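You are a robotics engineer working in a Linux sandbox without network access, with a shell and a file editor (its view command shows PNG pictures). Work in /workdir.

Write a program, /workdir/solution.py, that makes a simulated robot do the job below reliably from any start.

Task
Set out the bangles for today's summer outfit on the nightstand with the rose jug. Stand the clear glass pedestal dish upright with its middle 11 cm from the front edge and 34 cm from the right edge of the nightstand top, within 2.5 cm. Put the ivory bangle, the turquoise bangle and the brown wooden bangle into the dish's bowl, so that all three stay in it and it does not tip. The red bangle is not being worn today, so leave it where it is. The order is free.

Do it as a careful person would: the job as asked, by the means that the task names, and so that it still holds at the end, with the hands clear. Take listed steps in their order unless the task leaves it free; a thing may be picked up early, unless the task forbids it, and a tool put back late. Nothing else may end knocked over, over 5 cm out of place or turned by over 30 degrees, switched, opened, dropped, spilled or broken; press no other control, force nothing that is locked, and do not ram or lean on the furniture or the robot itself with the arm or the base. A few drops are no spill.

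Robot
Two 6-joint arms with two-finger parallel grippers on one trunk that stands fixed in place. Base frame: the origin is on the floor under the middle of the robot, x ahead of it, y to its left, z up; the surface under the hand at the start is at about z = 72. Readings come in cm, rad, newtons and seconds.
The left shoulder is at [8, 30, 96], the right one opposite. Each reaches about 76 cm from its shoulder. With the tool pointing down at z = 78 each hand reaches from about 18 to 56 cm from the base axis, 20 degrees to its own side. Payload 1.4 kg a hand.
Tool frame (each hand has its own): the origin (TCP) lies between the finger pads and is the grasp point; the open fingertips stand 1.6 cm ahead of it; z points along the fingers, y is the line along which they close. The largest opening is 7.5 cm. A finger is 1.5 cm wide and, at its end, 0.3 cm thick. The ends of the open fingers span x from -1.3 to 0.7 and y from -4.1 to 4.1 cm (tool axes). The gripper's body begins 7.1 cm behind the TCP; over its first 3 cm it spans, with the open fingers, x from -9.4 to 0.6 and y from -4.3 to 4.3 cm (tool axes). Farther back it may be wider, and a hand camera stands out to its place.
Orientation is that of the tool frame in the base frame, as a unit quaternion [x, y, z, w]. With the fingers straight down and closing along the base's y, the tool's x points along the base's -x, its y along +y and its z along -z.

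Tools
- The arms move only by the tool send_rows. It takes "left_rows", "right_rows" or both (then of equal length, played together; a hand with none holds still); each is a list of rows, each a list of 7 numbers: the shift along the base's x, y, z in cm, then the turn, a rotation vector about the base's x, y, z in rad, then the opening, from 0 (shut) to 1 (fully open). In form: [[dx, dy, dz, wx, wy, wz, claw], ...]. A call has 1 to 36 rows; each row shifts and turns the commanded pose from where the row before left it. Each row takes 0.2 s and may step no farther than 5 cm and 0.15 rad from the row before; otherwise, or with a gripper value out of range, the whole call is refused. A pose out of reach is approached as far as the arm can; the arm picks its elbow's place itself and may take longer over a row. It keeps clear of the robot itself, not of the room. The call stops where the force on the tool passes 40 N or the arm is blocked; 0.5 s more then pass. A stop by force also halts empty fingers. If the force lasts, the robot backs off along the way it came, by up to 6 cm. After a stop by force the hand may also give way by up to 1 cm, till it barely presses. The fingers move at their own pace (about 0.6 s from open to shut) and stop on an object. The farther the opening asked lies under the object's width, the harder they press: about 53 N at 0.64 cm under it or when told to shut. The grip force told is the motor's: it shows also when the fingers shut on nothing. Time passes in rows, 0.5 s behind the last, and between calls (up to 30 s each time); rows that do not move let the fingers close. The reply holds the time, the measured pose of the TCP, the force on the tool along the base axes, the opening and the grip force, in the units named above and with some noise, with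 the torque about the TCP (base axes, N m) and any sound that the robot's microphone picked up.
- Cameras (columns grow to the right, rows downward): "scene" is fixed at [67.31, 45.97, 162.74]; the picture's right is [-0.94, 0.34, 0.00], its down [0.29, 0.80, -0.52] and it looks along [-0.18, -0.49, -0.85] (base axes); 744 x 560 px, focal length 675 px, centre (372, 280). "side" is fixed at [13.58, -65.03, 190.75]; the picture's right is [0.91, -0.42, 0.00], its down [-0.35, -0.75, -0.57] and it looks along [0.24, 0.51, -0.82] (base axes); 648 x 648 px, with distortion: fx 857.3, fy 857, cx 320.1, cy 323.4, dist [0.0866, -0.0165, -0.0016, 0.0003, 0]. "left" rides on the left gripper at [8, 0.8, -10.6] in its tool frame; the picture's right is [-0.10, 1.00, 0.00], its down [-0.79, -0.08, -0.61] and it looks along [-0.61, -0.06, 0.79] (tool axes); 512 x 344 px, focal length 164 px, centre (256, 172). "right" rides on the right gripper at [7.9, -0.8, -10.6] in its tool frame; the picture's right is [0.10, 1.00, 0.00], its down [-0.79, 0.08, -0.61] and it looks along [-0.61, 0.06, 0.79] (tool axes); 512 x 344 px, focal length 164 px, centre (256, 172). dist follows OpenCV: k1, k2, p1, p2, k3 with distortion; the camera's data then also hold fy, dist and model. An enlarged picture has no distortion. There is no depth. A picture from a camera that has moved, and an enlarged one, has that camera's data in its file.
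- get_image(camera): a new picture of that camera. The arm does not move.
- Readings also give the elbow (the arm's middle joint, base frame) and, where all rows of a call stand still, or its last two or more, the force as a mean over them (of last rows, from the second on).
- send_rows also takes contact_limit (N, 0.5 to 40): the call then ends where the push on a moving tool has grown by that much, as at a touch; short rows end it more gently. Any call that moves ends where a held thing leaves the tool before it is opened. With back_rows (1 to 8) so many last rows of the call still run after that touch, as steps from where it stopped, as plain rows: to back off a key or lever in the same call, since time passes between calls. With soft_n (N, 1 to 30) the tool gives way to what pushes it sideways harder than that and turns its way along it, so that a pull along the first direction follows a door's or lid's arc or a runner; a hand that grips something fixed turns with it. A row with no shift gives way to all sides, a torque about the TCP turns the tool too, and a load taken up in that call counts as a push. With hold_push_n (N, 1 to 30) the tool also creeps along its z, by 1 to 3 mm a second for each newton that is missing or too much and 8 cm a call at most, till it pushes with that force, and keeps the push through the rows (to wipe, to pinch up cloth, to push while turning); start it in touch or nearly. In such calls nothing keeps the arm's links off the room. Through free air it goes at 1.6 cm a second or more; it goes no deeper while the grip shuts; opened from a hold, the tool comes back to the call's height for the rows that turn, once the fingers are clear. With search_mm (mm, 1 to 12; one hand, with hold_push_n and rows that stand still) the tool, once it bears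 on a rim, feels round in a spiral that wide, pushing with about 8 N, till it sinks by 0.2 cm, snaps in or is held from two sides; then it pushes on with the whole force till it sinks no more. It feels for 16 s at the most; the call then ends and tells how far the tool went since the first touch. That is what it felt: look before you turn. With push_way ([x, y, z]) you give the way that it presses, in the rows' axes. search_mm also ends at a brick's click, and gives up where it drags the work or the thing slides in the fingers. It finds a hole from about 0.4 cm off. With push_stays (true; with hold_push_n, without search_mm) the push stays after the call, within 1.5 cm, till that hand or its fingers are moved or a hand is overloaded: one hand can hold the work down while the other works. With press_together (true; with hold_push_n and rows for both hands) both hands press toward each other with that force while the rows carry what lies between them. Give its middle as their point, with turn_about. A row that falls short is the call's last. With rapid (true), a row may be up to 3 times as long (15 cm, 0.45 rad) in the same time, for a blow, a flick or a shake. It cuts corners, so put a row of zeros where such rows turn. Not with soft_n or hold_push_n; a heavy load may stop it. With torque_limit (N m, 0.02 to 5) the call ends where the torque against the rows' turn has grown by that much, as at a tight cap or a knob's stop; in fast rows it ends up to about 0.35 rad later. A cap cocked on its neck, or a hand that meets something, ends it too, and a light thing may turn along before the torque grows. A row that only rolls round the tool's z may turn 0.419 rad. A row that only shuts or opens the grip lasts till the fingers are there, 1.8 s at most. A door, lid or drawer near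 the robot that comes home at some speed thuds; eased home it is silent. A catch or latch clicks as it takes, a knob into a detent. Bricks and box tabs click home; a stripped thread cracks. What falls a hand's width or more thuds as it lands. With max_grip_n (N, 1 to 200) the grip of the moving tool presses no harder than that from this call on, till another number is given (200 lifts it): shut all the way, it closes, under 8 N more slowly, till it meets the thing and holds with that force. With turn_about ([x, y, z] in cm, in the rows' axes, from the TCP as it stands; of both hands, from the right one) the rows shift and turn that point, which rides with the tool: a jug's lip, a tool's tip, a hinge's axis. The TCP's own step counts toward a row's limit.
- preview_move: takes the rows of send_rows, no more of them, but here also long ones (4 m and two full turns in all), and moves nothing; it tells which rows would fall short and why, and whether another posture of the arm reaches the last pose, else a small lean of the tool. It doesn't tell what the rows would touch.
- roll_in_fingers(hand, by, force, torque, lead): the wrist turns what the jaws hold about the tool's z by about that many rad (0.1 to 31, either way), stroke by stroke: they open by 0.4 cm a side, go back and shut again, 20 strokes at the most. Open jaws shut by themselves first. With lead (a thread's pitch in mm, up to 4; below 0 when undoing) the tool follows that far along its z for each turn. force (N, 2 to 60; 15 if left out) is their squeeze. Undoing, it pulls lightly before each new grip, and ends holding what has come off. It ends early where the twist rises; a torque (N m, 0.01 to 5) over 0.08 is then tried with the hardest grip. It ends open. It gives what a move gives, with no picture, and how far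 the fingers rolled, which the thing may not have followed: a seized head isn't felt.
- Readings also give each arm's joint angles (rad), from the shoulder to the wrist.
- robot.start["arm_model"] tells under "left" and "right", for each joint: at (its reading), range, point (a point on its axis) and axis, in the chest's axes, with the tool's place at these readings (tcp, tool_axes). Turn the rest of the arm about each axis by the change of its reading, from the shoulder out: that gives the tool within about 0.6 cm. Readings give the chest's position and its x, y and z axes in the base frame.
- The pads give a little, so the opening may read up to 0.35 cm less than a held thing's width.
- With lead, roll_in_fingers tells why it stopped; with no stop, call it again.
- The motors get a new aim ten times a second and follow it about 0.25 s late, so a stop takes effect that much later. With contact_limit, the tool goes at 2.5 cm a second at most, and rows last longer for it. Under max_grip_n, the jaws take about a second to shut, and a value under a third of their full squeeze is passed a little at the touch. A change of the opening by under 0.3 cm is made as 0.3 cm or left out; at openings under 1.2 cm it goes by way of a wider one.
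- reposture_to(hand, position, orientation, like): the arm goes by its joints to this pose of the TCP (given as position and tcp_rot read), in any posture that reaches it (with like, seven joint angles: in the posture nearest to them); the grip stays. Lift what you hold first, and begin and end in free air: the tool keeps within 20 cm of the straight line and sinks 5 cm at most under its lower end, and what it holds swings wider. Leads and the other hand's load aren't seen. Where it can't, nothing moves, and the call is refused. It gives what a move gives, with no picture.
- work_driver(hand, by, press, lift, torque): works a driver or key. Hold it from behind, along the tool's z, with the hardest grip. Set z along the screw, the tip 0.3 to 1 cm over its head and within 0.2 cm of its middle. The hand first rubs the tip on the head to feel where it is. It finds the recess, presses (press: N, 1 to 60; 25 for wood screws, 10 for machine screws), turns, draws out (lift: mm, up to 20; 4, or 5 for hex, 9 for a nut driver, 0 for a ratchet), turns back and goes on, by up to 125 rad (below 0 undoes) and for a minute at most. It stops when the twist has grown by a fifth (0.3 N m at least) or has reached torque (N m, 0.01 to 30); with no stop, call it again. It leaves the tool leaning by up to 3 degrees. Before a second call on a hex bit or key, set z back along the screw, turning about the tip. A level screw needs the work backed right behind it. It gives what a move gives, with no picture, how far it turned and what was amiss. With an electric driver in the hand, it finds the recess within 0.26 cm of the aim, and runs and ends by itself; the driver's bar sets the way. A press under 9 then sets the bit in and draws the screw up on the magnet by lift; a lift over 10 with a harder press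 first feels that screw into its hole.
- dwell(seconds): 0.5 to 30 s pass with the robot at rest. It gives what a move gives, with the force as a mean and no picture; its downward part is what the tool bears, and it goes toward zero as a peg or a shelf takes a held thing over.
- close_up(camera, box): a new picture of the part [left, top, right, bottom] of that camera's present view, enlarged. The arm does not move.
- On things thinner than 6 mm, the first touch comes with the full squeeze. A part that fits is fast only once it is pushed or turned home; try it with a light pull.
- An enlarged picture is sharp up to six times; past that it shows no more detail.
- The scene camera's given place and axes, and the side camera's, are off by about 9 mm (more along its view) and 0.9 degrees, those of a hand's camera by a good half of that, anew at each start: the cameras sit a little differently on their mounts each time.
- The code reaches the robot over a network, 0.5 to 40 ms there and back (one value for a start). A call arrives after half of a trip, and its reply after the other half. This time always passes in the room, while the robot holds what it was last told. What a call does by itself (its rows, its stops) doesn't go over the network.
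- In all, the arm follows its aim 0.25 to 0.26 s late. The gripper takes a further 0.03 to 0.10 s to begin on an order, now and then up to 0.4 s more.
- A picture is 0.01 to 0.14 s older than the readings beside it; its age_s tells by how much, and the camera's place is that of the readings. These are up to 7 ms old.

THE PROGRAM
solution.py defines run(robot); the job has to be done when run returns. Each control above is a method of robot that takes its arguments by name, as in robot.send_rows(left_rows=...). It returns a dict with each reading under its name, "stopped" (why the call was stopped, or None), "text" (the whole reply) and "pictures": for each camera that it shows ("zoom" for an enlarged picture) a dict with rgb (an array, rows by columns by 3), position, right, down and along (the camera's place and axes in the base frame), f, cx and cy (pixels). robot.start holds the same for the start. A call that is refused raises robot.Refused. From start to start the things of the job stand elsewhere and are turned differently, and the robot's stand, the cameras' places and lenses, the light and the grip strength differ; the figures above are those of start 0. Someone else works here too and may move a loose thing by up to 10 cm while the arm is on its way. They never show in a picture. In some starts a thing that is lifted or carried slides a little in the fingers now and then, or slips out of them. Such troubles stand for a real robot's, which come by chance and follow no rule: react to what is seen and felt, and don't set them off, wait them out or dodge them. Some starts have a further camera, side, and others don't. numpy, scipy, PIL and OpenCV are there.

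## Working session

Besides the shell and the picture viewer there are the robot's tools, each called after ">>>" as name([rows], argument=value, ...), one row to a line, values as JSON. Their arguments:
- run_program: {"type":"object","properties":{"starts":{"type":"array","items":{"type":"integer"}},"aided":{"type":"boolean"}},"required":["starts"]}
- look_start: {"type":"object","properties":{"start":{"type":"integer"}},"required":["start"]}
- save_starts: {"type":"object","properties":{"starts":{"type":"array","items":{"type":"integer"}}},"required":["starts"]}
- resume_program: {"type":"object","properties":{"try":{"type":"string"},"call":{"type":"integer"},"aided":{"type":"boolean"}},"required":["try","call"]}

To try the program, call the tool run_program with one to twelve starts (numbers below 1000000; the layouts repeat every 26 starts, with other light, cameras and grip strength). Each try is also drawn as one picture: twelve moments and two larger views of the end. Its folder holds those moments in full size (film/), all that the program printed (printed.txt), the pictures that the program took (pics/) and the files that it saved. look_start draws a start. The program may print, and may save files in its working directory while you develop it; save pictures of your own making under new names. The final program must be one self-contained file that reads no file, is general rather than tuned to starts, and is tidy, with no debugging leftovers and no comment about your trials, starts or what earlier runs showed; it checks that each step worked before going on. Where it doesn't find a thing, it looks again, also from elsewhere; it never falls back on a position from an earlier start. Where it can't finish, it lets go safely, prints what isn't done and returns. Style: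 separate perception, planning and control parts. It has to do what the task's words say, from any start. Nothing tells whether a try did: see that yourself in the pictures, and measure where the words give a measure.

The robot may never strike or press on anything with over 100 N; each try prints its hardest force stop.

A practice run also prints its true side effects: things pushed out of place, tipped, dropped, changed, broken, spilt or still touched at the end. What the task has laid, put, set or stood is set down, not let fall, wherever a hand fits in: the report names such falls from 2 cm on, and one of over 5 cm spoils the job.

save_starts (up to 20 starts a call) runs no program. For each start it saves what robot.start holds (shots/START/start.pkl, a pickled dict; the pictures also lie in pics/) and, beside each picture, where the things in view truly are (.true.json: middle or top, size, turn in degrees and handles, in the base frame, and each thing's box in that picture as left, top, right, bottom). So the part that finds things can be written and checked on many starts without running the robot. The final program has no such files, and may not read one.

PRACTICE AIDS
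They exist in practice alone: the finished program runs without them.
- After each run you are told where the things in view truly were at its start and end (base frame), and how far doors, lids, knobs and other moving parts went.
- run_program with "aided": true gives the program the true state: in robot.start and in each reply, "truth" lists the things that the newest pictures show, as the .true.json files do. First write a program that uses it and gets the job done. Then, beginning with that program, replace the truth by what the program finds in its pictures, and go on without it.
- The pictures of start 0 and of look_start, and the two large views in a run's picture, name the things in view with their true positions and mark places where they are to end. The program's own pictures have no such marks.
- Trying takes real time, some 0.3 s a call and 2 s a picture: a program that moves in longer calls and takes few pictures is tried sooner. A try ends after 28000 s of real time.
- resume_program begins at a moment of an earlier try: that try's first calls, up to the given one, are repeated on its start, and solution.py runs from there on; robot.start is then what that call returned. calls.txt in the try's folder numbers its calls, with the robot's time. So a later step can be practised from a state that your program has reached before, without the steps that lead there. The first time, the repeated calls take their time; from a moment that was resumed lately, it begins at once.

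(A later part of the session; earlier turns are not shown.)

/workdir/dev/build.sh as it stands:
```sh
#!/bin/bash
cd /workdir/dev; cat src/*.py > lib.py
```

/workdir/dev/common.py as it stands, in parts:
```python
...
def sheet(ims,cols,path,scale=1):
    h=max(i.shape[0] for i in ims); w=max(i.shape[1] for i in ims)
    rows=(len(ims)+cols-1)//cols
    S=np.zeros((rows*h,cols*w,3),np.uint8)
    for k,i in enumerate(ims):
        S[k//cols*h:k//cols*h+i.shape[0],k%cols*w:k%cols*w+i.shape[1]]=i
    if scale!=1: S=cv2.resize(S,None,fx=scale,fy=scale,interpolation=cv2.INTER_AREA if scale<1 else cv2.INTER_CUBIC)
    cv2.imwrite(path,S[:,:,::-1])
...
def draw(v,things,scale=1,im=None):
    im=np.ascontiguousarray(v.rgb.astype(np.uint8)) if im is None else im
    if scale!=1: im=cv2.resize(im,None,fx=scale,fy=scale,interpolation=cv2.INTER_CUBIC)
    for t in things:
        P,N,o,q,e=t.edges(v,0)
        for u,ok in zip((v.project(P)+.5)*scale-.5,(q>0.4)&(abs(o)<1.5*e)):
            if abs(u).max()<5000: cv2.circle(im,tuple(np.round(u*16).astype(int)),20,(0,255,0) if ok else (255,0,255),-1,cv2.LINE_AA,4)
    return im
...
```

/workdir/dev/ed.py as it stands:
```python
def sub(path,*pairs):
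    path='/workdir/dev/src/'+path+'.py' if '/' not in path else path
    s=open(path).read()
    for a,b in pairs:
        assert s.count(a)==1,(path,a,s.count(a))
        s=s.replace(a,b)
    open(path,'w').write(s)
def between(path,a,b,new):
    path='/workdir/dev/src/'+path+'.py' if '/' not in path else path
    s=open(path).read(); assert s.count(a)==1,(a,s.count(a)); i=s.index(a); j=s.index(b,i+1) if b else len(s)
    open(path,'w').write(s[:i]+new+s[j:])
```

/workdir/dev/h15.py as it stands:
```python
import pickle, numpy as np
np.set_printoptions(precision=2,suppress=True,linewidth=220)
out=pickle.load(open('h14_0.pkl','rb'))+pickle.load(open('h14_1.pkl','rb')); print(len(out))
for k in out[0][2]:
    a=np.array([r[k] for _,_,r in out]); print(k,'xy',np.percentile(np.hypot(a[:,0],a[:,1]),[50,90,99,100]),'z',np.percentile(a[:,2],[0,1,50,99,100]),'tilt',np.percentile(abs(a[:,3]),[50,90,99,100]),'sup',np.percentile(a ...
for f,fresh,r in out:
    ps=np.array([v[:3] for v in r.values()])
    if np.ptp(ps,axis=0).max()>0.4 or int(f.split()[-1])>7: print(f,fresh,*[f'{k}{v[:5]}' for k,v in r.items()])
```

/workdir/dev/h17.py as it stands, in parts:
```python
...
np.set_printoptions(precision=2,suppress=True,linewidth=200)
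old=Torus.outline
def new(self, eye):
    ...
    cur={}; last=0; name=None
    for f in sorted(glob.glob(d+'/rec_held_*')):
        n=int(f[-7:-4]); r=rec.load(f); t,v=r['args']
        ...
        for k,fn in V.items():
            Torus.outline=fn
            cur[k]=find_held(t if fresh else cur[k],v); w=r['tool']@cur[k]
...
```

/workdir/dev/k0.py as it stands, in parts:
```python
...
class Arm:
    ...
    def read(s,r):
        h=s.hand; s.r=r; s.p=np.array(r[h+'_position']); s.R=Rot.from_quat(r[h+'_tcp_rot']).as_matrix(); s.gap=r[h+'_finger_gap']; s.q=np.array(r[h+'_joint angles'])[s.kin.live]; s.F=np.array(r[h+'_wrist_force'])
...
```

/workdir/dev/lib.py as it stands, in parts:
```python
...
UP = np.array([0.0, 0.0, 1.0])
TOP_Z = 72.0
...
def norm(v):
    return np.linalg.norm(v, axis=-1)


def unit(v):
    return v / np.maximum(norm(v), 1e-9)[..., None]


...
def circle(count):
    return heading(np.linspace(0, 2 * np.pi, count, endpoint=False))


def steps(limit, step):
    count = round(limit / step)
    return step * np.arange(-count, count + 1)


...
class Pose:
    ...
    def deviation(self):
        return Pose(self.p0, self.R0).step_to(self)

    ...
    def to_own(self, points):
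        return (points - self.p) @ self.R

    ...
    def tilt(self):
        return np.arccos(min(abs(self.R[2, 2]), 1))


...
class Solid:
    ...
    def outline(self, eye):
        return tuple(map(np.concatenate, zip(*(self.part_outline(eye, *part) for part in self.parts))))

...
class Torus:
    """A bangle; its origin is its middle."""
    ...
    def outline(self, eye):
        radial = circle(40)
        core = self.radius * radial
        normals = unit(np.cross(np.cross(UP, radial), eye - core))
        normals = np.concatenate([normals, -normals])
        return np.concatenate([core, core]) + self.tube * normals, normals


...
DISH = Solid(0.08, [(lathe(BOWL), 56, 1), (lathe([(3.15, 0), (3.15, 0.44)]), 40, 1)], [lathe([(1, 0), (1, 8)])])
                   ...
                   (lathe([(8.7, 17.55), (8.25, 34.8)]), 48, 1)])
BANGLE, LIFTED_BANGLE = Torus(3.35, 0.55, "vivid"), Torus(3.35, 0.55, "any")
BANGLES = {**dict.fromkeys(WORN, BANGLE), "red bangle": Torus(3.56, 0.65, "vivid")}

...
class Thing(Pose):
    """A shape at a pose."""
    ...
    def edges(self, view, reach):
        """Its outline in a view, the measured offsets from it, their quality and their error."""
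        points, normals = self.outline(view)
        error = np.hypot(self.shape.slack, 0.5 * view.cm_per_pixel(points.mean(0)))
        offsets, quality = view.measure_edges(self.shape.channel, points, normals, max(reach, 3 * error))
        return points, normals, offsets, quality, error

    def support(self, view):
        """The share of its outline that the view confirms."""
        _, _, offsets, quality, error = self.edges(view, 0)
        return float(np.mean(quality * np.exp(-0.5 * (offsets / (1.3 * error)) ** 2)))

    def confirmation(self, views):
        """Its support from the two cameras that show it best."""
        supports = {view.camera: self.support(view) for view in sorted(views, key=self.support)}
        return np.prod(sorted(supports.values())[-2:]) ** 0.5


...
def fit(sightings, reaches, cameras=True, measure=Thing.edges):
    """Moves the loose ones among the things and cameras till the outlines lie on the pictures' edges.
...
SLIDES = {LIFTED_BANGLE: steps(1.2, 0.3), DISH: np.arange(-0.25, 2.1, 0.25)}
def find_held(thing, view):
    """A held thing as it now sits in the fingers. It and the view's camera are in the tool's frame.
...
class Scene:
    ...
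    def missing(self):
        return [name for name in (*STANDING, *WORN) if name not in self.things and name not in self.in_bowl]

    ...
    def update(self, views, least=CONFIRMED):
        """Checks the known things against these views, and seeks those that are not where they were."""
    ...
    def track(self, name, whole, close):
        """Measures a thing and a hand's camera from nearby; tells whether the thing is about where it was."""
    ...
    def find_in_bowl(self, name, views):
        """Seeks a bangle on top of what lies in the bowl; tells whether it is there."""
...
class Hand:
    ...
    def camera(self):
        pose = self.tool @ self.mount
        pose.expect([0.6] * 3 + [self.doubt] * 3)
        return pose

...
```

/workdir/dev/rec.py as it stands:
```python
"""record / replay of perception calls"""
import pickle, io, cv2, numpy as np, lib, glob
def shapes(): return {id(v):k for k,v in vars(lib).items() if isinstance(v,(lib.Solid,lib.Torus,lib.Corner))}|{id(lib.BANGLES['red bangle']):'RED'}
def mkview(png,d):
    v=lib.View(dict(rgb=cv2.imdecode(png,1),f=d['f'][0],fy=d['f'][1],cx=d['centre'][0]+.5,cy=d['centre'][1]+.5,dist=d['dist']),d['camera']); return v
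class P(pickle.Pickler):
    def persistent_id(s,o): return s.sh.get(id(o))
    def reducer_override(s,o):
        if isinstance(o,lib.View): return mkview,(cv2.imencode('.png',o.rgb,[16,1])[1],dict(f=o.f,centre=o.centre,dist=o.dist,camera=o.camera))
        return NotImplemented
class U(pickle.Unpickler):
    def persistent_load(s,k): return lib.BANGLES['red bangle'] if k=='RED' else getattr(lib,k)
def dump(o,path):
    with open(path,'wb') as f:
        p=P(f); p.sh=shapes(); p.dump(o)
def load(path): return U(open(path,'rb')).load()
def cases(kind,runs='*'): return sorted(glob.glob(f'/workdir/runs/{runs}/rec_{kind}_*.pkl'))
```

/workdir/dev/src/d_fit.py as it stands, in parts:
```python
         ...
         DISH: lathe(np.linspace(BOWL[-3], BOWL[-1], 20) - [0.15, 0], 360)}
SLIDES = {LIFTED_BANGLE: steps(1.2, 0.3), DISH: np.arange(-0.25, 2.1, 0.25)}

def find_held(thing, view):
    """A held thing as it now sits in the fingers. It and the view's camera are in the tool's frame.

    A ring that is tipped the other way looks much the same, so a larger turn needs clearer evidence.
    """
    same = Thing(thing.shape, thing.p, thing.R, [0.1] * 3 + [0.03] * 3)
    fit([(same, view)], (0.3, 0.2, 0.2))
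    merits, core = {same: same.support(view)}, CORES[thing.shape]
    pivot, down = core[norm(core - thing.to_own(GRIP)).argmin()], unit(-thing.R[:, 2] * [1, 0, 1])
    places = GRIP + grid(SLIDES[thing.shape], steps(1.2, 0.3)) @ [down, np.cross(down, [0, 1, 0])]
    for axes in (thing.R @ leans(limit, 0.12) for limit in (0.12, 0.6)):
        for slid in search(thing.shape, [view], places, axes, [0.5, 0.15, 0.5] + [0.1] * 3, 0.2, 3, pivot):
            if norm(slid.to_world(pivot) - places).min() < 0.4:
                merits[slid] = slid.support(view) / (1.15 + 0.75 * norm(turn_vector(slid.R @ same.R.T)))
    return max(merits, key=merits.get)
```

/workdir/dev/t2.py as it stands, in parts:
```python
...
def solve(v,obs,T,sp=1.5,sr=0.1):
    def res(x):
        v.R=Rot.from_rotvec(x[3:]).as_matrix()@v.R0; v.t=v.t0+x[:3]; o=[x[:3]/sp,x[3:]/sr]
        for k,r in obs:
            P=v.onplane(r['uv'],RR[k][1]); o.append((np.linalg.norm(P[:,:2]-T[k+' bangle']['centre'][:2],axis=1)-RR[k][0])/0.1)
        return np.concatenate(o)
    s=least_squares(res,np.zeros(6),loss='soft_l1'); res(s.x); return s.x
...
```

```bash
cd /workdir/dev; python - <<'E'
from ed import *
between('c_shapes',"    def outline(self, eye):\n        radial = circle(40)","class Corner:",'''    def outline(self, eye):
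        """Points spread evenly along what the ring itself does not hide of its outer and inner edge."""
        radial = circle(120)
        core = self.radius * radial - eye
        normals = np.multiply.outer([1, -1], unit(np.cross(np.cross(UP, radial), core)))
        points = core + self.tube * normals
        sights = unit(points)
        free = (norm(core) ** 2 - (sights @ core.T) ** 2).min(-1) > 0.95 * self.tube ** 2
        lengths = np.cumsum(free * norm(np.roll(sights, 1, 1) - np.roll(sights, -1, 1)))
        picks = np.searchsorted(lengths, (np.arange(80) + 0.5) / 80 * lengths[-1])
        return eye + points.reshape(-1, 3)[picks], normals.reshape(-1, 3)[picks]


''')
E
sh build.sh; cat > h13.py <<'E'
import rec, lib, numpy as np, sys, cv2
from lib import *
from common import draw, sheet
np.set_printoptions(precision=2,suppress=True,linewidth=200)
ims=[]; cur=None
for n in sys.argv[2:]:
    r=rec.load(f'/workdir/runs/{sys.argv[1]}/rec_held_{n}.pkl'); t,v=r['args']
    cur=find_held(cur or t,v); T=r['truth'][r['name']]
    print(n,'gap',r['gap'],'new',cur.p,cur.R[:,2],round(cur.support(v),2),'true in tool',r['tool'].to_own(np.array(T['centre'])),T['tilt'], 'cam',v.camera.p)
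    im=draw(v,[cur]); h,w=im.shape[:2]; ims.append(cv2.resize(im[h//4:3*h//4,w//5:4*w//5],(700,460)))
sheet(ims,2,'/workdir/dev/v.jpg')
E
python h13.py 029_start127 326 330 334 338; grep mount ../runs/029_start127/log.txt
```

```text
326 gap 0.94 new [ 0.26 -3.42  1.91] [-0.68 -0.14 -0.72] 0.57 true in tool [ 0.72 -3.02  1.77] 12 cam [  7.77   0.92 -10.74]
330 gap 0.92 new [ 0.15 -3.45  2.62] [-0.68 -0.17 -0.72] 0.68 true in tool [ 1.01 -3.01  1.43] 15 cam [  7.77   0.92 -10.74]
334 gap 0.92 new [ 0.18 -3.45  2.6 ] [-0.69 -0.17 -0.71] 0.65 true in tool [ 0.86 -3.14  1.35] 9 cam [  7.77   0.92 -10.74]
338 gap 0.92 new [ 0.18 -3.45  2.58] [-0.68 -0.17 -0.71] 0.75 true in tool [ 0.93 -3.05  1.38] 8 cam [  7.77   0.92 -10.74]
[8 7s] mount [-0.15  0.18 -0.08] 0.77
[17 16s] mount [-0.05  0.27 -0.3 ] 0.54
```

View /workdir/dev/v.jpg

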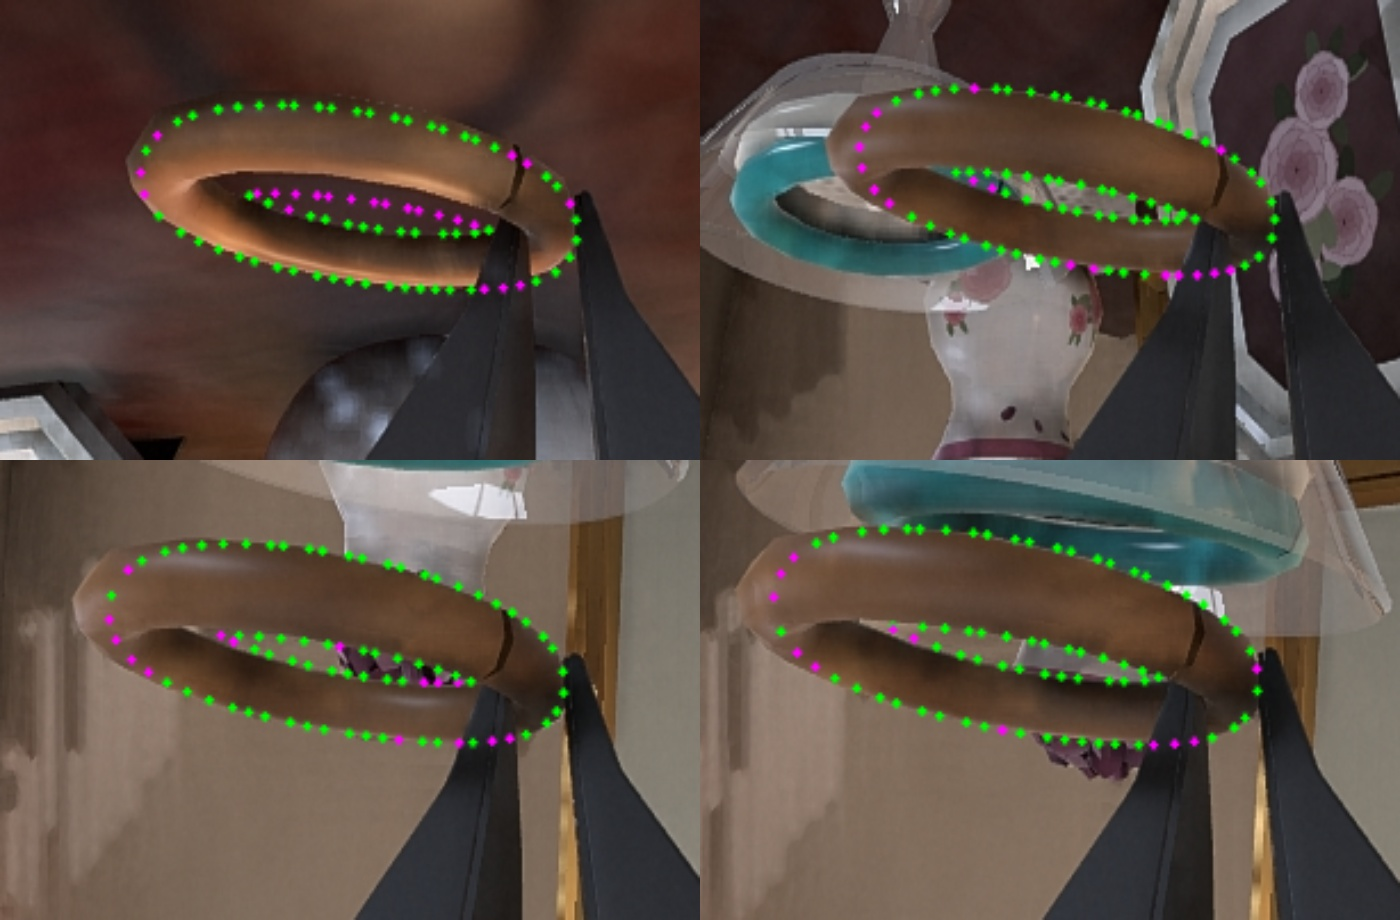

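```bash
cd /workdir/dev; cat > h18.py <<'E'
import rec, lib, numpy as np, sys, glob, pickle
from lib import *
np.set_printoptions(precision=3,suppress=True,linewidth=200)
res={}
for d in sorted(glob.glob('/workdir/runs/02[5-9]_*')):
    last=0;name=None
    for f in sorted(glob.glob(d+'/rec_held_*')):
        n=int(f[-7:-4]); r=rec.load(f); t,v=r['args']
        if t.shape is DISH or r['name'] not in r['truth']: continue
        fresh=n-last>15 or r['name']!=name; last=n; name=r['name']
        if not fresh: continue
        s=Thing(t.shape,t.p,t.R,[0.3]*3+[0.05]*3); fit([(s,v)],(0.4,0.3,0.2,0.2))
        if s.support(v)<0.5: continue
        p,nr,o,q,e=s.edges(v,0.2); P=s.to_own(p); N=nr@s.R; rad=(unit(P*[1,1,0])*N).sum(-1)
        # pose-free regression: tube radius horizontal, vertical, with shifts and turns free, depth from the prior
        A=np.c_[rad**2,N[:,2]**2,nr,np.cross(p-s.p,nr)]; w=q/(1+(o/0.08)**2)**2
        x=np.linalg.solve((A.T*w)@A+np.diag([1e-3]*2+[1e-2]*6),(A.T*w)@o)
        T=r['truth'][name]['centre']; w_=r['tool']@s; los=unit(w_.p-(r['tool']@v.camera).p)
        res.setdefault(name,[]).append([x[0],x[1],(w_.p-T)@los,(w_.p+r['tool'].R@x[2:5]-T)@los,s.support(v)])
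for k,a in res.items(): print(k,len(a),np.median(a,0),np.std(a,0))
E
python h18.py; grep -h -A12 '"wooden bangle"' ../shots/0/pics/*scene.true.json | tr -d '\n ' | cut -c1-400
```

```text
ivory bangle 33 [-0.025 -0.039  0.049  0.023  0.735] [0.007 0.009 0.238 0.241 0.04 ]
turquoise bangle 28 [-0.024 -0.047  0.116  0.06   0.714] [0.01  0.012 0.294 0.292 0.04 ]
wooden bangle 30 [-0.017 -0.057  0.154  0.122  0.636] [0.026 0.01  0.328 0.311 0.043]
{"time_s":0.0,"things":[{"name":"glasspedestaldish","centre":[68.0,-6.5,78.4],"size":[10.8,10.5,12.9],"yaw":-90.0,"tilt":0,"foot_top_z":[72.0,84.9],"box":[201,237,281,328]},{"name":"rightnightstandtop","top":[45.0,-0.5,72.0],"size":[66.0,15.0],"yaw":-90.0},{"name":"ivorybangle","centre":[41.7,-14.8,72.5],"size":[8.1,8.1,1.4],"yaw":10.0,"tilt":0,"foot_top_z":[71.8,73.2],"box":[374,203,421,242]},{"n
```

```bash
cd /workdir/dev; python - <<'E'
s=open('h17.py').read()
a=s.index('old=Torus'); b=s.index('out=[]')
s=s[:a]+'''def setup(tube,sl):
    def f(): LIFTED_BANGLE.tube=tube; SLIDES[LIFTED_BANGLE]=sl
    return f
V={'t55':setup(0.55,steps(1.2,0.3)),'t51':setup(0.51,steps(1.2,0.3)),'t51lim':setup(0.51,np.arange(-0.9,0.7,0.3))}
'''+s[b:].replace('Torus.outline=fn','fn()')
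open('h19.py','w').write(s)
E
(OMP_NUM_THREADS=1 timeout 570 python h19.py 0 '02[2-9]_*' '01[79]_*' > o0.txt 2>&1 &); OMP_NUM_THREADS=1 timeout 560 python h19.py 1 '02[2-9]_*' '01[79]_*' > o1.txt 2>&1; sleep 12; cat o0.txt o1.txt; python h15.py | cut -c1-200
```

```text
705
t55 xy [0.33 0.59 1.21 1.46] z [-0.53 -0.26 -0.03  0.32  0.4 ] tilt [0.42 1.01 1.68 2.31] sup [0.45 0.54 0.62] |y| [3.19 3.28 3.36 3.44 3.52]
t51 xy [0.29 0.52 1.12 2.04] z [-0.62 -0.17  0.02  0.36  0.48] tilt [ 0.35  0.77  1.19 17.38] sup [0.5  0.64 0.72] |y| [3.16 3.27 3.33 3.39 3.47]
t51lim xy [0.28 0.52 1.11 1.23] z [-0.25 -0.16  0.02  0.36  0.48] tilt [0.34 0.75 1.17 1.42] sup [0.5  0.64 0.72] |y| [3.16 3.27 3.33 3.39 3.47]
022_start107/177 tilt 1 True t55[-0.17 -0.11 -0.    0.38  0.75] t51[-0.57  0.06  0.21  0.25  0.77] t51lim[-0.57  0.06  0.21  0.25  0.77]
023_start109/228 tilt 1 True t55[-0.39 -0.19  0.11  0.4   0.68] t51[-0.8   0.07  0.27  0.75  0.71] t51lim[-0.8   0.07  0.27  0.75  0.71]
026_start120/117 tilt 1 True t55[ 0.66 -0.06 -0.03  0.61  0.74] t51[ 0.26 -0.19  0.16 -0.09  0.78] t51lim[ 0.26 -0.19  0.16 -0.09  0.78]
029_start127/326 tilt 12 True t55[ 0.41 -0.45  0.12  2.07  0.57] t51[ 0.68 -0.45 -0.03 17.38  0.65] t51lim[ 0.39 -0.43  0.06 -0.1   0.68]
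029_start127/330 tilt 15 False t55[ 0.8  -1.19 -0.53 -1.09  0.68] t51[ 0.61 -1.06 -0.16 12.2   0.62] t51lim[ 0.08 -0.46 -0.04  0.08  0.78]
029_start127/334 tilt 9 False t55[ 0.84 -1.2  -0.11  1.39  0.65] t51[ 1.29 -1.57 -0.62 -3.96  0.7 ] t51lim[ 0.09 -0.38 -0.06  0.28  0.78]
029_start127/338 tilt 8 False t55[ 0.79 -1.24 -0.05  1.17  0.75] t51[ 0.17 -0.47  0.03  0.2   0.79] t51lim[ 0.07 -0.44  0.03  0.05  0.82]
026_start142/352 tilt 12 False t55[ 0.35 -0.08 -0.19  0.44  0.64] t51[ 0.28 -0.05 -0.11 -1.01  0.67] t51lim[ 0.24 -0.04 -0.13  0.19  0.68]
027_start122/119 tilt 0 True t55[0.26 0.34 0.05 1.47 0.66] t51[-0.19  0.11  0.3   1.11  0.63] t51lim[-0.19  0.11  0.3   1.11  0.63]
027_start124/231 tilt 0 True t55[ 0.64 -0.46  0.18  1.38  0.61] t51[ 0.14 -0.19  0.37  0.73  0.66] t51lim[ 0.14 -0.19  0.37  0.73  0.66]
027_start124/235 tilt 2 False t55[ 0.42 -0.71 -0.1  -0.53  0.65] t51[ 0.19 -0.22  0.1  -0.18  0.66] t51lim[ 0.19 -0.22  0.1  -0.18  0.66]
027_start124/239 tilt 1 False t55[ 0.42 -0.66 -0.16 -0.61  0.63] t51[ 0.19 -0.21  0.02  0.1   0.69] t51lim[ 0.19 -0.21  0.02  0.1   0.69]
027_start124/243 tilt 1 False t55[ 0.43 -0.66 -0.11  0.33  0.61] t51[ 0.21 -0.23  0.06  0.5   0.71] t51lim[ 0.21 -0.23  0.06  0.5   0.71]
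028_start20/330 tilt 8 False t55[ 0.05 -0.53 -0.1   0.39  0.67] t51[-0.01 -0.52 -0.09 -0.43  0.73] t51lim[ 0.1  -0.57 -0.11 -0.8   0.73]
029_start128/200 tilt 0 True t55[0.37 0.03 0.01 0.17 0.72] t51[-0.04  0.15  0.22  0.85  0.81] t51lim[-0.04  0.15  0.22  0.85  0.81]
```

```bash
cd /workdir/dev; python - <<'E'
from ed import *
sub('c_shapes',('Torus(3.35, 0.55, "vivid"), Torus(3.35, 0.55, "any")','Torus(3.35, 0.51, "vivid"), Torus(3.35, 0.51, "any")'),('Torus(3.56, 0.65, "vivid")','Torus(3.56, 0.61, "vivid")'))
sub('d_fit',("SLIDES = {LIFTED_BANGLE: steps(1.2, 0.3),","SLIDES = {LIFTED_BANGLE: np.arange(-0.9, 0.7, 0.3),"),("for limit in (0.12, 0.6))","for limit in (0.12, 0.25, 0.6))"))
E
sh build.sh; python -c "import lib, dbg"; cat c3.py; ls *.py | tr '\n' ' '
```

```text
import rec, lib, numpy as np, sys
from lib import *
np.set_printoptions(precision=1,suppress=True,linewidth=200)
fs=sum((rec.cases('update',r) for r in sys.argv[2:]),[])[int(sys.argv[1])::2]; n=0
for f in fs:
    d=rec.load(f); s,views=d['args'][:2]
    if len(views) not in (4,9): continue
    s.update(views); n+=1; bad=[]
    for k in BANGLES:
        T=d['truth'].get(k)
        if not T: continue
        T=np.array(T['centre'])
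        if k in s.things and norm(s.things[k].p-T)>1.5: bad.append((k,'wrong',s.things[k].p,T))
        if k not in s.things and T[2]<74: bad.append((k,'missed',T))
    if bad: print(f[14:-4],bad,flush=True)
print(n,'done')
c1.py c2.py c3.py common.py dbg.py drift.py ed.py exp.py fake.py fallback_v4.py fr1.py fr2.py fr3.py frame.py h10.py h11.py h12.py h13.py h14.py h15.py h16.py h17.py h18.py h19.py h5.py h6.py h7.py h8.py h9.py judge.py jumps.py k0.py lag.py lib.py lib_old.py mem.py p1.py p2.py p3.py p4.py p5.py p6.py plot.py probe_fric.py rec.py s1.py s2.py stub.py t1.py t10.py t11.py t12.py t13.py t14.py t15.py t2.py t3.py t4.py t5.py t6.py t7.py t8.py t9.py v0.py 
```

```bash
cd /workdir/dev; cat > h20.py <<'E'
# replay of the surveys, the close tracking of rings and the in-bowl search, against the truth
import rec, lib, numpy as np, sys
from lib import *
np.set_printoptions(precision=2,suppress=True,linewidth=200)
def fresh(s):
    for k,t in s.things.items():
        if k in BANGLES: t.shape=BANGLES[k]; t.p=np.r_[t.p[:2],TOP_Z+t.shape.tube]
half=int(sys.argv[1]); runs=sys.argv[2:]
print('tubes',BANGLE.tube); rows=[]
for f in sum((rec.cases('bowl',r) for r in runs),[])[half::2]:
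    d=rec.load(f); s,name,views=d['args']; fresh(s); ok=s.find_in_bowl(name,views); T=d['truth'].get(name); D=d['truth']['glass pedestal dish']['centre']
    inside=T and T['centre'][2]>80
    if bool(inside)!=ok: print('bowl',f[14:-4],ok,T and T['centre'])
    elif ok:
        r=s.in_bowl[name]; e=r.p-(np.array(T['centre'])-[D[0],D[1],72]); th=Thing(LIFTED_BANGLE,r.p+s.things['dish'].p,r.R)
        rows.append([norm(e[:2]),e[2],np.degrees(r.tilt())-T['tilt'],max(map(th.support,views))])
        if rows[-1][0]>1 or abs(e[2])>0.6: print('bowl',f[14:-4],np.array(rows[-1]))
print('bowl',len(rows)); print(np.percentile(rows,[0,5,50,95,100],axis=0),flush=True); rows=[]
for f in sum((rec.cases('track',r) for r in runs),[])[half::2]:
    d=rec.load(f); s,name,whole,close=d['args']
    if name=='dish': continue
    fresh(s); old=s.things[name].p; ok=s.track(name,whole,close); t=s.things[name]
    rows.append([ok,norm(t.p-old),t.support(close),norm(whole.camera.deviation()[:3])])
print('track',len(rows)); print(np.percentile(rows,[0,5,50,95,100],axis=0),flush=True); rows=[]
for f in sum((rec.cases('update',r) for r in runs),[])[half::2]:
    d=rec.load(f); s,views=d['args'][:2]
    if len(views)!=9 and len(views)!=8 and len(views)!=7: continue
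    fresh(s); s.update(views); bad=[]
    for k in BANGLES:
        T=d['truth'].get(k)
        if not T: continue
        T=np.array(T['centre'])
        if k in s.things and norm(s.things[k].p-T)>1.5: bad.append((k,'wrong',s.things[k].p,T))
        if k not in s.things and T[2]<74: bad.append((k,'missed',T))
        if k in s.things: rows.append([norm(s.things[k].p-T),s.things[k].confirmation(views)])
    if bad or s.missing(): print(f[14:-4],bad,s.missing(),flush=True)
print('update',len(rows)); print(np.percentile(rows,[0,5,50,95,100],axis=0),flush=True)
E
cat rec.py | head -30; (OMP_NUM_THREADS=1 timeout 570 python h20.py 0 '02[4-9]' > o0.txt 2>&1 &); OMP_NUM_THREADS=1 timeout 560 python h20.py 1 '02[4-9]' > o1.txt 2>&1; sleep 15; cat o0.txt o1.txt
```

```text
"""record / replay of perception calls"""
import pickle, io, cv2, numpy as np, lib, glob
def shapes(): return {id(v):k for k,v in vars(lib).items() if isinstance(v,(lib.Solid,lib.Torus,lib.Corner))}|{id(lib.BANGLES['red bangle']):'RED'}
def mkview(png,d):
    v=lib.View(dict(rgb=cv2.imdecode(png,1),f=d['f'][0],fy=d['f'][1],cx=d['centre'][0]+.5,cy=d['centre'][1]+.5,dist=d['dist']),d['camera']); return v
class P(pickle.Pickler):
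    def persistent_id(s,o): return s.sh.get(id(o))
    def reducer_override(s,o):
        if isinstance(o,lib.View): return mkview,(cv2.imencode('.png',o.rgb,[16,1])[1],dict(f=o.f,centre=o.centre,dist=o.dist,camera=o.camera))
        return NotImplemented
class U(pickle.Unpickler):
    def persistent_load(s,k): return lib.BANGLES['red bangle'] if k=='RED' else getattr(lib,k)
def dump(o,path):
    with open(path,'wb') as f:
        p=P(f); p.sh=shapes(); p.dump(o)
def load(path): return U(open(path,'rb')).load()
def cases(kind,runs='*'): return sorted(glob.glob(f'/workdir/runs/{runs}/rec_{kind}_*.pkl'))
tubes 0.51
bowl 0
Traceback (most recent call last):
  File "/workdir/dev/h20.py", line 18, in <module>
    print('bowl',len(rows)); print(np.percentile(rows,[0,5,50,95,100],axis=0),flush=True); rows=[]
                                   ~~~~~~~~~~~~~^^^^^^^^^^^^^^^^^^^^^^^^^^^^^
IndexError: index -1 is out of bounds for axis 0 with size 0
tubes 0.51
bowl 0
Traceback (most recent call last):
  File "/workdir/dev/h20.py", line 18, in <module>
    print('bowl',len(rows)); print(np.percentile(rows,[0,5,50,95,100],axis=0),flush=True); rows=[]
                                   ~~~~~~~~~~~~~^^^^^^^^^^^^^^^^^^^^^^^^^^^^^
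IndexError: index -1 is out of bounds for axis 0 with size 0
```

```bash
cd /workdir/dev; (OMP_NUM_THREADS=1 timeout 570 python h20.py 0 '02[4-9]_*' > o0.txt 2>&1 &); OMP_NUM_THREADS=1 timeout 560 python h20.py 1 '02[4-9]_*' > o1.txt 2>&1; sleep 15; tail -n 32 o0.txt o1.txt | cut -c1-200
```

```text
==> o0.txt <==
tubes 0.51
bowl 56
[[ 0.02 -0.2  -0.93  0.61]
 [ 0.03 -0.17 -0.67  0.7 ]
 [ 0.11 -0.04  0.39  0.8 ]
 [ 0.24  0.15  1.43  0.86]
 [ 0.4   0.2   7.24  0.9 ]]
track 192
[[1.   0.   0.69 0.03]
 [1.   0.   0.75 0.07]
 [1.   0.   0.86 0.2 ]
 [1.   0.   0.93 0.55]
 [1.   0.   0.94 1.33]]
update 72
[[0.07 0.79]
 [0.11 0.84]
 [0.27 0.91]
 [0.7  0.94]
 [1.27 0.94]]

==> o1.txt <==
tubes 0.51
bowl 55
[[ 0.02 -0.24 -3.15  0.72]
 [ 0.03 -0.19 -1.05  0.73]
 [ 0.1  -0.05 -0.08  0.81]
 [ 0.24  0.05  0.8   0.87]
 [ 0.29  0.09  1.52  0.87]]
track 188
[[1.   0.   0.69 0.04]
 [1.   0.   0.74 0.08]
 [1.   0.   0.87 0.22]
 [1.   0.   0.93 0.52]
 [1.   0.   0.94 0.91]]
027_start142/rec_update_115 [] ['dish']
update 84
[[0.05 0.81]
 [0.12 0.83]
 [0.3  0.91]
 [0.53 0.94]
 [0.65 0.95]]
```

>>> run_program(starts=[127,134,135,136,137,138], aided=true)

```text
start 127: the program ran to its end; ended at 297 s after 301 calls; force stops 0; side effects: none; picture: runs/030_start127/film.png
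truly, at the start (base frame, cm): glass pedestal dish middle [68.0, -6.5, 78.4], turned -90.0 degrees; right nightstand top top [45.0, -0.5, 72.0], turned -90.0 degrees; ivory bangle middle [40.4, -15.0, 72.5], turned -7.0 degrees; glass compote top [68.0, -6.5, 80.9], turned -90.0 degrees; turquoise bangle middle [42.6, 8.9, 72.5], turned 75.0 degrees; wooden bangle middle [45.8, 25.1, 72.5], turned 117.0 degrees; red bangle middle [42.0, -28.0, 72.6], turned -90.0 degrees; dried petal ball middle [64.5, -25.5, 84.8], turned -90.0 degrees; right bedside lamp middle [62.8, 20.9, 89.4], turned -90.0 degrees; lace doily middle [60.5, -25.5, 72.0], its own corners [[55.0, -15.2, 72.1], [50.2, -31.0, 72.1], [70.8, -31.0, 72.1], [70.9, -20.0, 72.1]], 100% lying open; rose jug middle [65.1, -27.1, 79.0], turned -70.0 degrees; white octagonal photo frame middle [61.6, 3.4, 81.5], turned -93.0 degrees; right felt-lined drawer middle [53.3, -0.5, 64.1], slid to 0.0 (shut 0.0, open 27.0)
truly, at the end (base frame, cm): glass pedestal dish middle [47.6, -3.0, 78.4], turned -78.0 degrees; right nightstand top top [45.0, -0.5, 72.0], turned -90.0 degrees; ivory bangle middle [47.4, -3.0, 83.1], turned 0.0 degrees; glass compote top [47.6, -3.0, 80.9], turned -78.0 degrees; turquoise bangle middle [47.6, -3.2, 84.1], turned 73.0 degrees; wooden bangle middle [47.7, -2.5, 85.1], turned 94.0 degrees; red bangle middle [42.0, -28.0, 72.6], turned -90.0 degrees; dried petal ball middle [64.5, -25.5, 84.8], turned -90.0 degrees; right bedside lamp middle [62.8, 20.9, 89.4], turned -90.0 degrees; white octagonal photo frame middle [61.6, 3.4, 81.5], turned -93.0 degrees; rose jug middle [65.1, -27.1, 79.0], turned -70.0 degrees; lace doily middle [60.5, -25.5, 72.0], its own corners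 [[55.0, -15.2, 72.1], [50.2, -31.0, 72.1], [70.8, -31.0, 72.1], [70.9, -20.0, 72.1]], 100% lying open
truly, parts that move: right felt-lined drawer slides from 0 (shut) to 270 (open) mm: 0 at the start, 0 to 0 on the way, 0 at the end; right pull-out tray slides from 0 (shut) to 260 (open) mm: 0 at the start, 0 to 0 on the way, 0 at the end; upper right bedside drawer slides from 0 (shut) to 300 (open) mm: 0 at the start, 0 to 0 on the way, 0 at the end
Done.

start 134: the program ran to its end; ended at 266 s after 278 calls; force stops 0; side effects: none; picture: runs/030_start134/film.png
truly, at the start (base frame, cm): glass pedestal dish middle [63.0, -11.5, 78.4], turned -90.0 degrees; right nightstand top top [40.0, -5.5, 72.0], turned -90.0 degrees; ivory bangle middle [37.3, -20.0, 72.5], turned -14.0 degrees; glass compote top [63.0, -11.5, 80.9], turned -90.0 degrees; turquoise bangle middle [35.3, 8.4, 72.5], turned 145.0 degrees; wooden bangle middle [42.0, 25.1, 72.5], turned 49.0 degrees; red bangle middle [37.0, -33.0, 72.6], turned -90.0 degrees; dried petal ball middle [59.5, -30.5, 84.8], turned -90.0 degrees; rose jug middle [60.1, -32.1, 79.0], turned -70.0 degrees; lace doily middle [55.5, -30.5, 72.0], its own corners [[50.0, -20.2, 72.1], [45.2, -36.0, 72.1], [65.8, -36.0, 72.1], [65.9, -25.0, 72.1]], 100% lying open; right bedside lamp middle [57.8, 15.9, 89.4], turned -90.0 degrees; right lamp switch middle [64.2, 11.4, 77.1], turned to 12.0 degrees (shut -12.0, open 12.0); white octagonal photo frame middle [56.6, -1.6, 81.5], turned -93.0 degrees; right felt-lined drawer middle [48.3, -5.5, 64.1], slid to 0.0 (shut 0.0, open 27.0)
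truly, at the end (base frame, cm): glass pedestal dish middle [42.7, -7.7, 78.4], turned -68.0 degrees; right nightstand top top [40.0, -5.5, 72.0], turned -90.0 degrees; ivory bangle middle [42.5, -7.7, 83.1], turned 1.0 degrees; glass compote top [42.7, -7.7, 80.9], turned -68.0 degrees; turquoise bangle middle [42.5, -7.7, 84.1], turned 135.0 degrees; wooden bangle middle [42.8, -7.6, 85.1], turned 14.0 degrees; red bangle middle [37.0, -33.0, 72.6], turned -90.0 degrees; dried petal ball middle [59.5, -30.5, 84.8], turned -90.0 degrees; right bedside lamp middle [57.8, 15.9, 89.4], turned -90.0 degrees; rose jug middle [60.1, -32.1, 79.0], turned -70.0 degrees; white octagonal photo frame middle [56.6, -1.6, 81.5], turned -93.0 degrees; lace doily middle [55.5, -30.5, 72.0], its own corners [[50.0, -20.2, 72.1], [45.2, -36.0, 72.1], [65.8, -36.0, 72.1], [65.9, -25.0, 72.1]], 100% lying open; right lamp switch middle [64.2, 11.4, 77.1], turned to 12.0 degrees (shut -12.0, open 12.0); right felt-lined drawer middle [48.3, -5.5, 64.1], slid to 0.0 (shut 0.0, open 27.0)
truly, parts that move: right lamp switch turns from -12 (shut) to 12 (open) degrees: 12 at the start, 12 to 12 on the way, 12 at the end; right felt-lined drawer slides from 0 (shut) to 270 (open) mm: 0 at the start, 0 to 0 on the way, 0 at the end; right pull-out tray slides from 0 (shut) to 260 (open) mm: 0 at the start, 0 to 0 on the way, 0 at the end; upper right bedside drawer slides from 0 (shut) to 300 (open) mm: 0 at the start, 0 to 0 on the way, 0 at the end
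Done.

start 135: the program ran to its end; ended at 269 s after 282 calls; force stops 0; side effects: none; picture: runs/030_start135/film.png
truly, at the start (base frame, cm): glass pedestal dish middle [68.0, -11.5, 78.4], turned -90.0 degrees; right nightstand top top [45.0, -5.5, 72.0], turned -90.0 degrees; ivory bangle middle [41.6, -20.0, 72.5], turned 176.0 degrees; glass compote top [68.0, -11.5, 80.9], turned -90.0 degrees; turquoise bangle middle [46.4, 5.3, 72.5], turned -3.0 degrees; wooden bangle middle [45.2, 18.8, 72.5], turned -163.0 degrees; red bangle middle [42.0, -33.0, 72.6], turned -90.0 degrees; dried petal ball middle [64.5, -30.5, 84.8], turned -90.0 degrees; lace doily middle [60.5, -30.5, 72.0], its own corners [[55.0, -20.2, 72.1], [50.2, -36.0, 72.1], [70.8, -36.0, 72.1], [70.9, -25.0, 72.1]], 100% lying open; rose jug middle [65.1, -32.1, 79.0], turned -70.0 degrees; right bedside lamp middle [62.8, 15.9, 89.4], turned -90.0 degrees; white octagonal photo frame middle [61.6, -1.6, 81.5], turned -93.0 degrees; right lamp switch middle [69.2, 11.4, 77.1], turned to 12.0 degrees (shut -12.0, open 12.0); right felt-lined drawer middle [53.3, -5.5, 64.1], slid to 0.0 (shut 0.0, open 27.0); right pull-out tray middle [57.8, -5.5, 58.3], slid to 0.0 (shut 0.0, open 26.0)
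truly, at the end (base frame, cm): glass pedestal dish middle [47.4, -8.1, 78.4], turned -71.0 degrees; right nightstand top top [45.0, -5.5, 72.0], turned -90.0 degrees; ivory bangle middle [47.4, -8.1, 83.1], turned -173.0 degrees; glass compote top [47.4, -8.1, 80.9], turned -71.0 degrees; turquoise bangle middle [47.2, -8.4, 84.1], turned -20.0 degrees; wooden bangle middle [47.4, -8.1, 85.1], turned 177.0 degrees; red bangle middle [42.0, -33.0, 72.6], turned -90.0 degrees; dried petal ball middle [64.5, -30.5, 84.8], turned -90.0 degrees; right bedside lamp middle [62.8, 15.9, 89.4], turned -90.0 degrees; rose jug middle [65.1, -32.1, 79.0], turned -70.0 degrees; white octagonal photo frame middle [61.6, -1.6, 81.5], turned -93.0 degrees; lace doily middle [60.5, -30.5, 72.0], its own corners [[55.0, -20.2, 72.1], [50.2, -36.0, 72.1], [70.8, -36.0, 72.1], [70.9, -25.0, 72.1]], 100% lying open; right lamp switch middle [69.2, 11.4, 77.1], turned to 12.0 degrees (shut -12.0, open 12.0); right felt-lined drawer middle [53.3, -5.5, 64.1], slid to 0.0 (shut 0.0, open 27.0)
truly, parts that move: right lamp switch turns from -12 (shut) to 12 (open) degrees: 12 at the start, 12 to 12 on the way, 12 at the end; right felt-lined drawer slides from 0 (shut) to 270 (open) mm: 0 at the start, 0 to 0 on the way, 0 at the end; right pull-out tray slides from 0 (shut) to 260 (open) mm: 0 at the start, 0 to 0 on the way, 0 at the end; upper right bedside drawer slides from 0 (shut) to 300 (open) mm: 0 at the start, 0 to 0 on the way, 0 at the end
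Done.

start 136: the program ran to its end; ended at 265 s after 279 calls; force stops 0; side effects: none; picture: runs/030_start136/film.png
truly, at the start (base frame, cm): glass pedestal dish middle [68.0, -11.5, 78.4], turned -90.0 degrees; right nightstand top top [45.0, -5.5, 72.0], turned -90.0 degrees; ivory bangle middle [43.0, -22.0, 72.5], turned -90.0 degrees; glass compote top [68.0, -11.5, 80.9], turned -90.0 degrees; turquoise bangle middle [42.5, 6.1, 72.5], turned -6.0 degrees; wooden bangle middle [43.2, 16.8, 72.5], turned -174.0 degrees; red bangle middle [42.0, -33.0, 72.6], turned -90.0 degrees; dried petal ball middle [64.5, -30.5, 84.8], turned -90.0 degrees; lace doily middle [60.5, -30.5, 72.0], its own corners [[55.0, -20.2, 72.1], [50.2, -36.0, 72.1], [70.8, -36.0, 72.1], [70.9, -25.0, 72.1]], 100% lying open; rose jug middle [65.1, -32.1, 79.0], turned -70.0 degrees; right bedside lamp middle [62.8, 15.9, 89.4], turned -90.0 degrees; white octagonal photo frame middle [61.6, -1.6, 81.5], turned -93.0 degrees; right lamp switch middle [69.2, 11.4, 77.1], turned to 12.0 degrees (shut -12.0, open 12.0); right felt-lined drawer middle [53.3, -5.5, 64.1], slid to 0.0 (shut 0.0, open 27.0)
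truly, at the end (base frame, cm): glass pedestal dish middle [47.8, -7.9, 78.4], turned -71.0 degrees; right nightstand top top [45.0, -5.5, 72.0], turned -90.0 degrees; ivory bangle middle [47.7, -7.9, 83.1], turned -119.0 degrees; glass compote top [47.8, -7.9, 80.9], turned -71.0 degrees; turquoise bangle middle [47.8, -8.2, 84.1], turned -22.0 degrees; wooden bangle middle [47.7, -8.0, 85.1], turned 169.0 degrees; red bangle middle [42.0, -33.0, 72.6], turned -90.0 degrees; dried petal ball middle [64.5, -30.5, 84.8], turned -90.0 degrees; right bedside lamp middle [62.8, 15.9, 89.4], turned -90.0 degrees; rose jug middle [65.1, -32.1, 79.0], turned -70.0 degrees; white octagonal photo frame middle [61.6, -1.6, 81.5], turned -93.0 degrees; lace doily middle [60.5, -30.5, 72.0], its own corners [[55.0, -20.2, 72.1], [50.2, -36.0, 72.1], [70.8, -36.0, 72.1], [70.9, -25.0, 72.1]], 100% lying open; right lamp switch middle [69.2, 11.4, 77.1], turned to 12.0 degrees (shut -12.0, open 12.0); right felt-lined drawer middle [53.3, -5.5, 64.1], slid to 0.0 (shut 0.0, open 27.0)
truly, parts that move: right lamp switch turns from -12 (shut) to 12 (open) degrees: 12 at the start, 12 to 12 on the way, 12 at the end; right felt-lined drawer slides from 0 (shut) to 270 (open) mm: 0 at the start, 0 to 0 on the way, 0 at the end; right pull-out tray slides from 0 (shut) to 260 (open) mm: 0 at the start, 0 to 0 on the way, 0 at the end; upper right bedside drawer slides from 0 (shut) to 300 (open) mm: 0 at the start, 0 to 0 on the way, 0 at the end
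Done.

start 137: the program ran to its end; ended at 268 s after 287 calls; force stops 0; side effects: none; picture: runs/030_start137/film.png
truly, at the start (base frame, cm): glass pedestal dish middle [68.0, -11.5, 78.4], turned -90.0 degrees; right nightstand top top [45.0, -5.5, 72.0], turned -90.0 degrees; ivory bangle middle [40.5, -20.7, 72.5], turned 131.0 degrees; glass compote top [68.0, -11.5, 80.9], turned -90.0 degrees; turquoise bangle middle [40.8, 4.1, 72.5], turned -176.0 degrees; wooden bangle middle [43.1, 20.0, 72.5], turned 57.0 degrees; red bangle middle [42.0, -33.0, 72.6], turned -90.0 degrees; dried petal ball middle [64.5, -30.5, 84.8], turned -90.0 degrees; lace doily middle [60.5, -30.5, 72.0], its own corners [[55.0, -20.2, 72.1], [50.2, -36.0, 72.1], [70.8, -36.0, 72.1], [70.9, -25.0, 72.1]], 100% lying open; rose jug middle [65.1, -32.1, 79.0], turned -70.0 degrees; right bedside lamp middle [62.8, 15.9, 89.4], turned -90.0 degrees; white octagonal photo frame middle [61.6, -1.6, 81.5], turned -93.0 degrees; right felt-lined drawer middle [53.3, -5.5, 64.1], slid to 0.0 (shut 0.0, open 27.0); right pull-out tray middle [57.8, -5.5, 58.3], slid to 0.0 (shut 0.0, open 26.0)
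truly, at the end (base frame, cm): glass pedestal dish middle [47.3, -8.0, 78.4], turned -78.0 degrees; right nightstand top top [45.0, -5.5, 72.0], turned -90.0 degrees; ivory bangle middle [47.3, -7.9, 83.1], turned 122.0 degrees; glass compote top [47.3, -8.0, 80.9], turned -78.0 degrees; turquoise bangle middle [47.6, -8.4, 84.1], turned 170.0 degrees; wooden bangle middle [47.4, -8.2, 85.1], turned 34.0 degrees; red bangle middle [42.0, -33.0, 72.6], turned -90.0 degrees; dried petal ball middle [64.5, -30.5, 84.8], turned -90.0 degrees; right bedside lamp middle [62.8, 15.9, 89.4], turned -90.0 degrees; rose jug middle [65.1, -32.1, 79.0], turned -70.0 degrees; white octagonal photo frame middle [61.6, -1.6, 81.5], turned -93.0 degrees; lace doily middle [60.5, -30.5, 72.0], its own corners [[55.0, -20.2, 72.1], [50.2, -36.0, 72.1], [70.8, -36.0, 72.1], [70.9, -25.0, 72.1]], 100% lying open; right lamp switch middle [69.2, 11.4, 77.1], turned to 12.0 degrees (shut -12.0, open 12.0); right felt-lined drawer middle [53.3, -5.5, 64.1], slid to 0.0 (shut 0.0, open 27.0)
truly, parts that move: right felt-lined drawer slides from 0 (shut) to 270 (open) mm: 0 at the start, 0 to 0 on the way, 0 at the end; right pull-out tray slides from 0 (shut) to 260 (open) mm: 0 at the start, 0 to 0 on the way, 0 at the end; right lamp switch turns from -12 (shut) to 12 (open) degrees: 12 at the start, 12 to 12 on the way, 12 at the end; upper right bedside drawer slides from 0 (shut) to 300 (open) mm: 0 at the start, 0 to 0 on the way, 0 at the end
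Done.

start 138: the program ran to its end; ended at 276 s after 284 calls; force stops 0; side effects: none; picture: runs/030_start138/film.png
truly, at the start (base frame, cm): glass pedestal dish middle [63.0, -6.5, 78.4], turned -90.0 degrees; right nightstand top top [40.0, -0.5, 72.0], turned -90.0 degrees; ivory bangle middle [38.0, -17.0, 72.5], turned -90.0 degrees; glass compote top [63.0, -6.5, 80.9], turned -90.0 degrees; turquoise bangle middle [42.6, 8.1, 72.5], turned 89.0 degrees; wooden bangle middle [33.9, 28.0, 72.5], turned 96.0 degrees; red bangle middle [37.0, -28.0, 72.6], turned -90.0 degrees; dried petal ball middle [59.5, -25.5, 84.8], turned -90.0 degrees; rose jug middle [60.1, -27.1, 79.0], turned -70.0 degrees; lace doily middle [55.5, -25.5, 72.0], its own corners [[50.0, -15.2, 72.1], [45.2, -31.0, 72.1], [65.8, -31.0, 72.1], [65.9, -20.0, 72.1]], 100% lying open; right bedside lamp middle [57.8, 20.9, 89.4], turned -90.0 degrees; white octagonal photo frame middle [56.6, 3.4, 81.5], turned -93.0 degrees; right lamp switch middle [64.2, 16.4, 77.1], turned to 12.0 degrees (shut -12.0, open 12.0); right felt-lined drawer middle [48.3, -0.5, 64.1], slid to 0.0 (shut 0.0, open 27.0); right pull-out tray middle [52.8, -0.5, 58.3], slid to 0.0 (shut 0.0, open 26.0)
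truly, at the end (base frame, cm): glass pedestal dish middle [42.4, -3.1, 78.4], turned -70.0 degrees; right nightstand top top [40.0, -0.5, 72.0], turned -90.0 degrees; ivory bangle middle [42.2, -3.1, 83.1], turned -96.0 degrees; glass compote top [42.4, -3.1, 80.9], turned -70.0 degrees; turquoise bangle middle [42.5, -3.3, 84.0], turned 70.0 degrees; wooden bangle middle [42.4, -2.9, 85.1], turned 60.0 degrees; red bangle middle [37.0, -28.0, 72.6], turned -90.0 degrees; dried petal ball middle [59.5, -25.5, 84.8], turned -90.0 degrees; right bedside lamp middle [57.8, 20.9, 89.4], turned -90.0 degrees; rose jug middle [60.1, -27.1, 79.0], turned -70.0 degrees; white octagonal photo frame middle [56.6, 3.4, 81.5], turned -93.0 degrees; lace doily middle [55.5, -25.5, 72.0], its own corners [[50.0, -15.2, 72.1], [45.2, -31.0, 72.1], [65.8, -31.0, 72.1], [65.9, -20.0, 72.1]], 100% lying open; right lamp switch middle [64.2, 16.4, 77.1], turned to 12.0 degrees (shut -12.0, open 12.0); right felt-lined drawer middle [48.3, -0.5, 64.1], slid to 0.0 (shut 0.0, open 27.0)
truly, parts that move: right lamp switch turns from -12 (shut) to 12 (open) degrees: 12 at the start, 12 to 12 on the way, 12 at the end; right felt-lined drawer slides from 0 (shut) to 270 (open) mm: 0 at the start, 0 to 0 on the way, 0 at the end; right pull-out tray slides from 0 (shut) to 260 (open) mm: 0 at the start, 0 to 0 on the way, 0 at the end; upper right bedside drawer slides from 0 (shut) to 300 (open) mm: 0 at the start, 0 to 0 on the way, 0 at the end
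Done.
```

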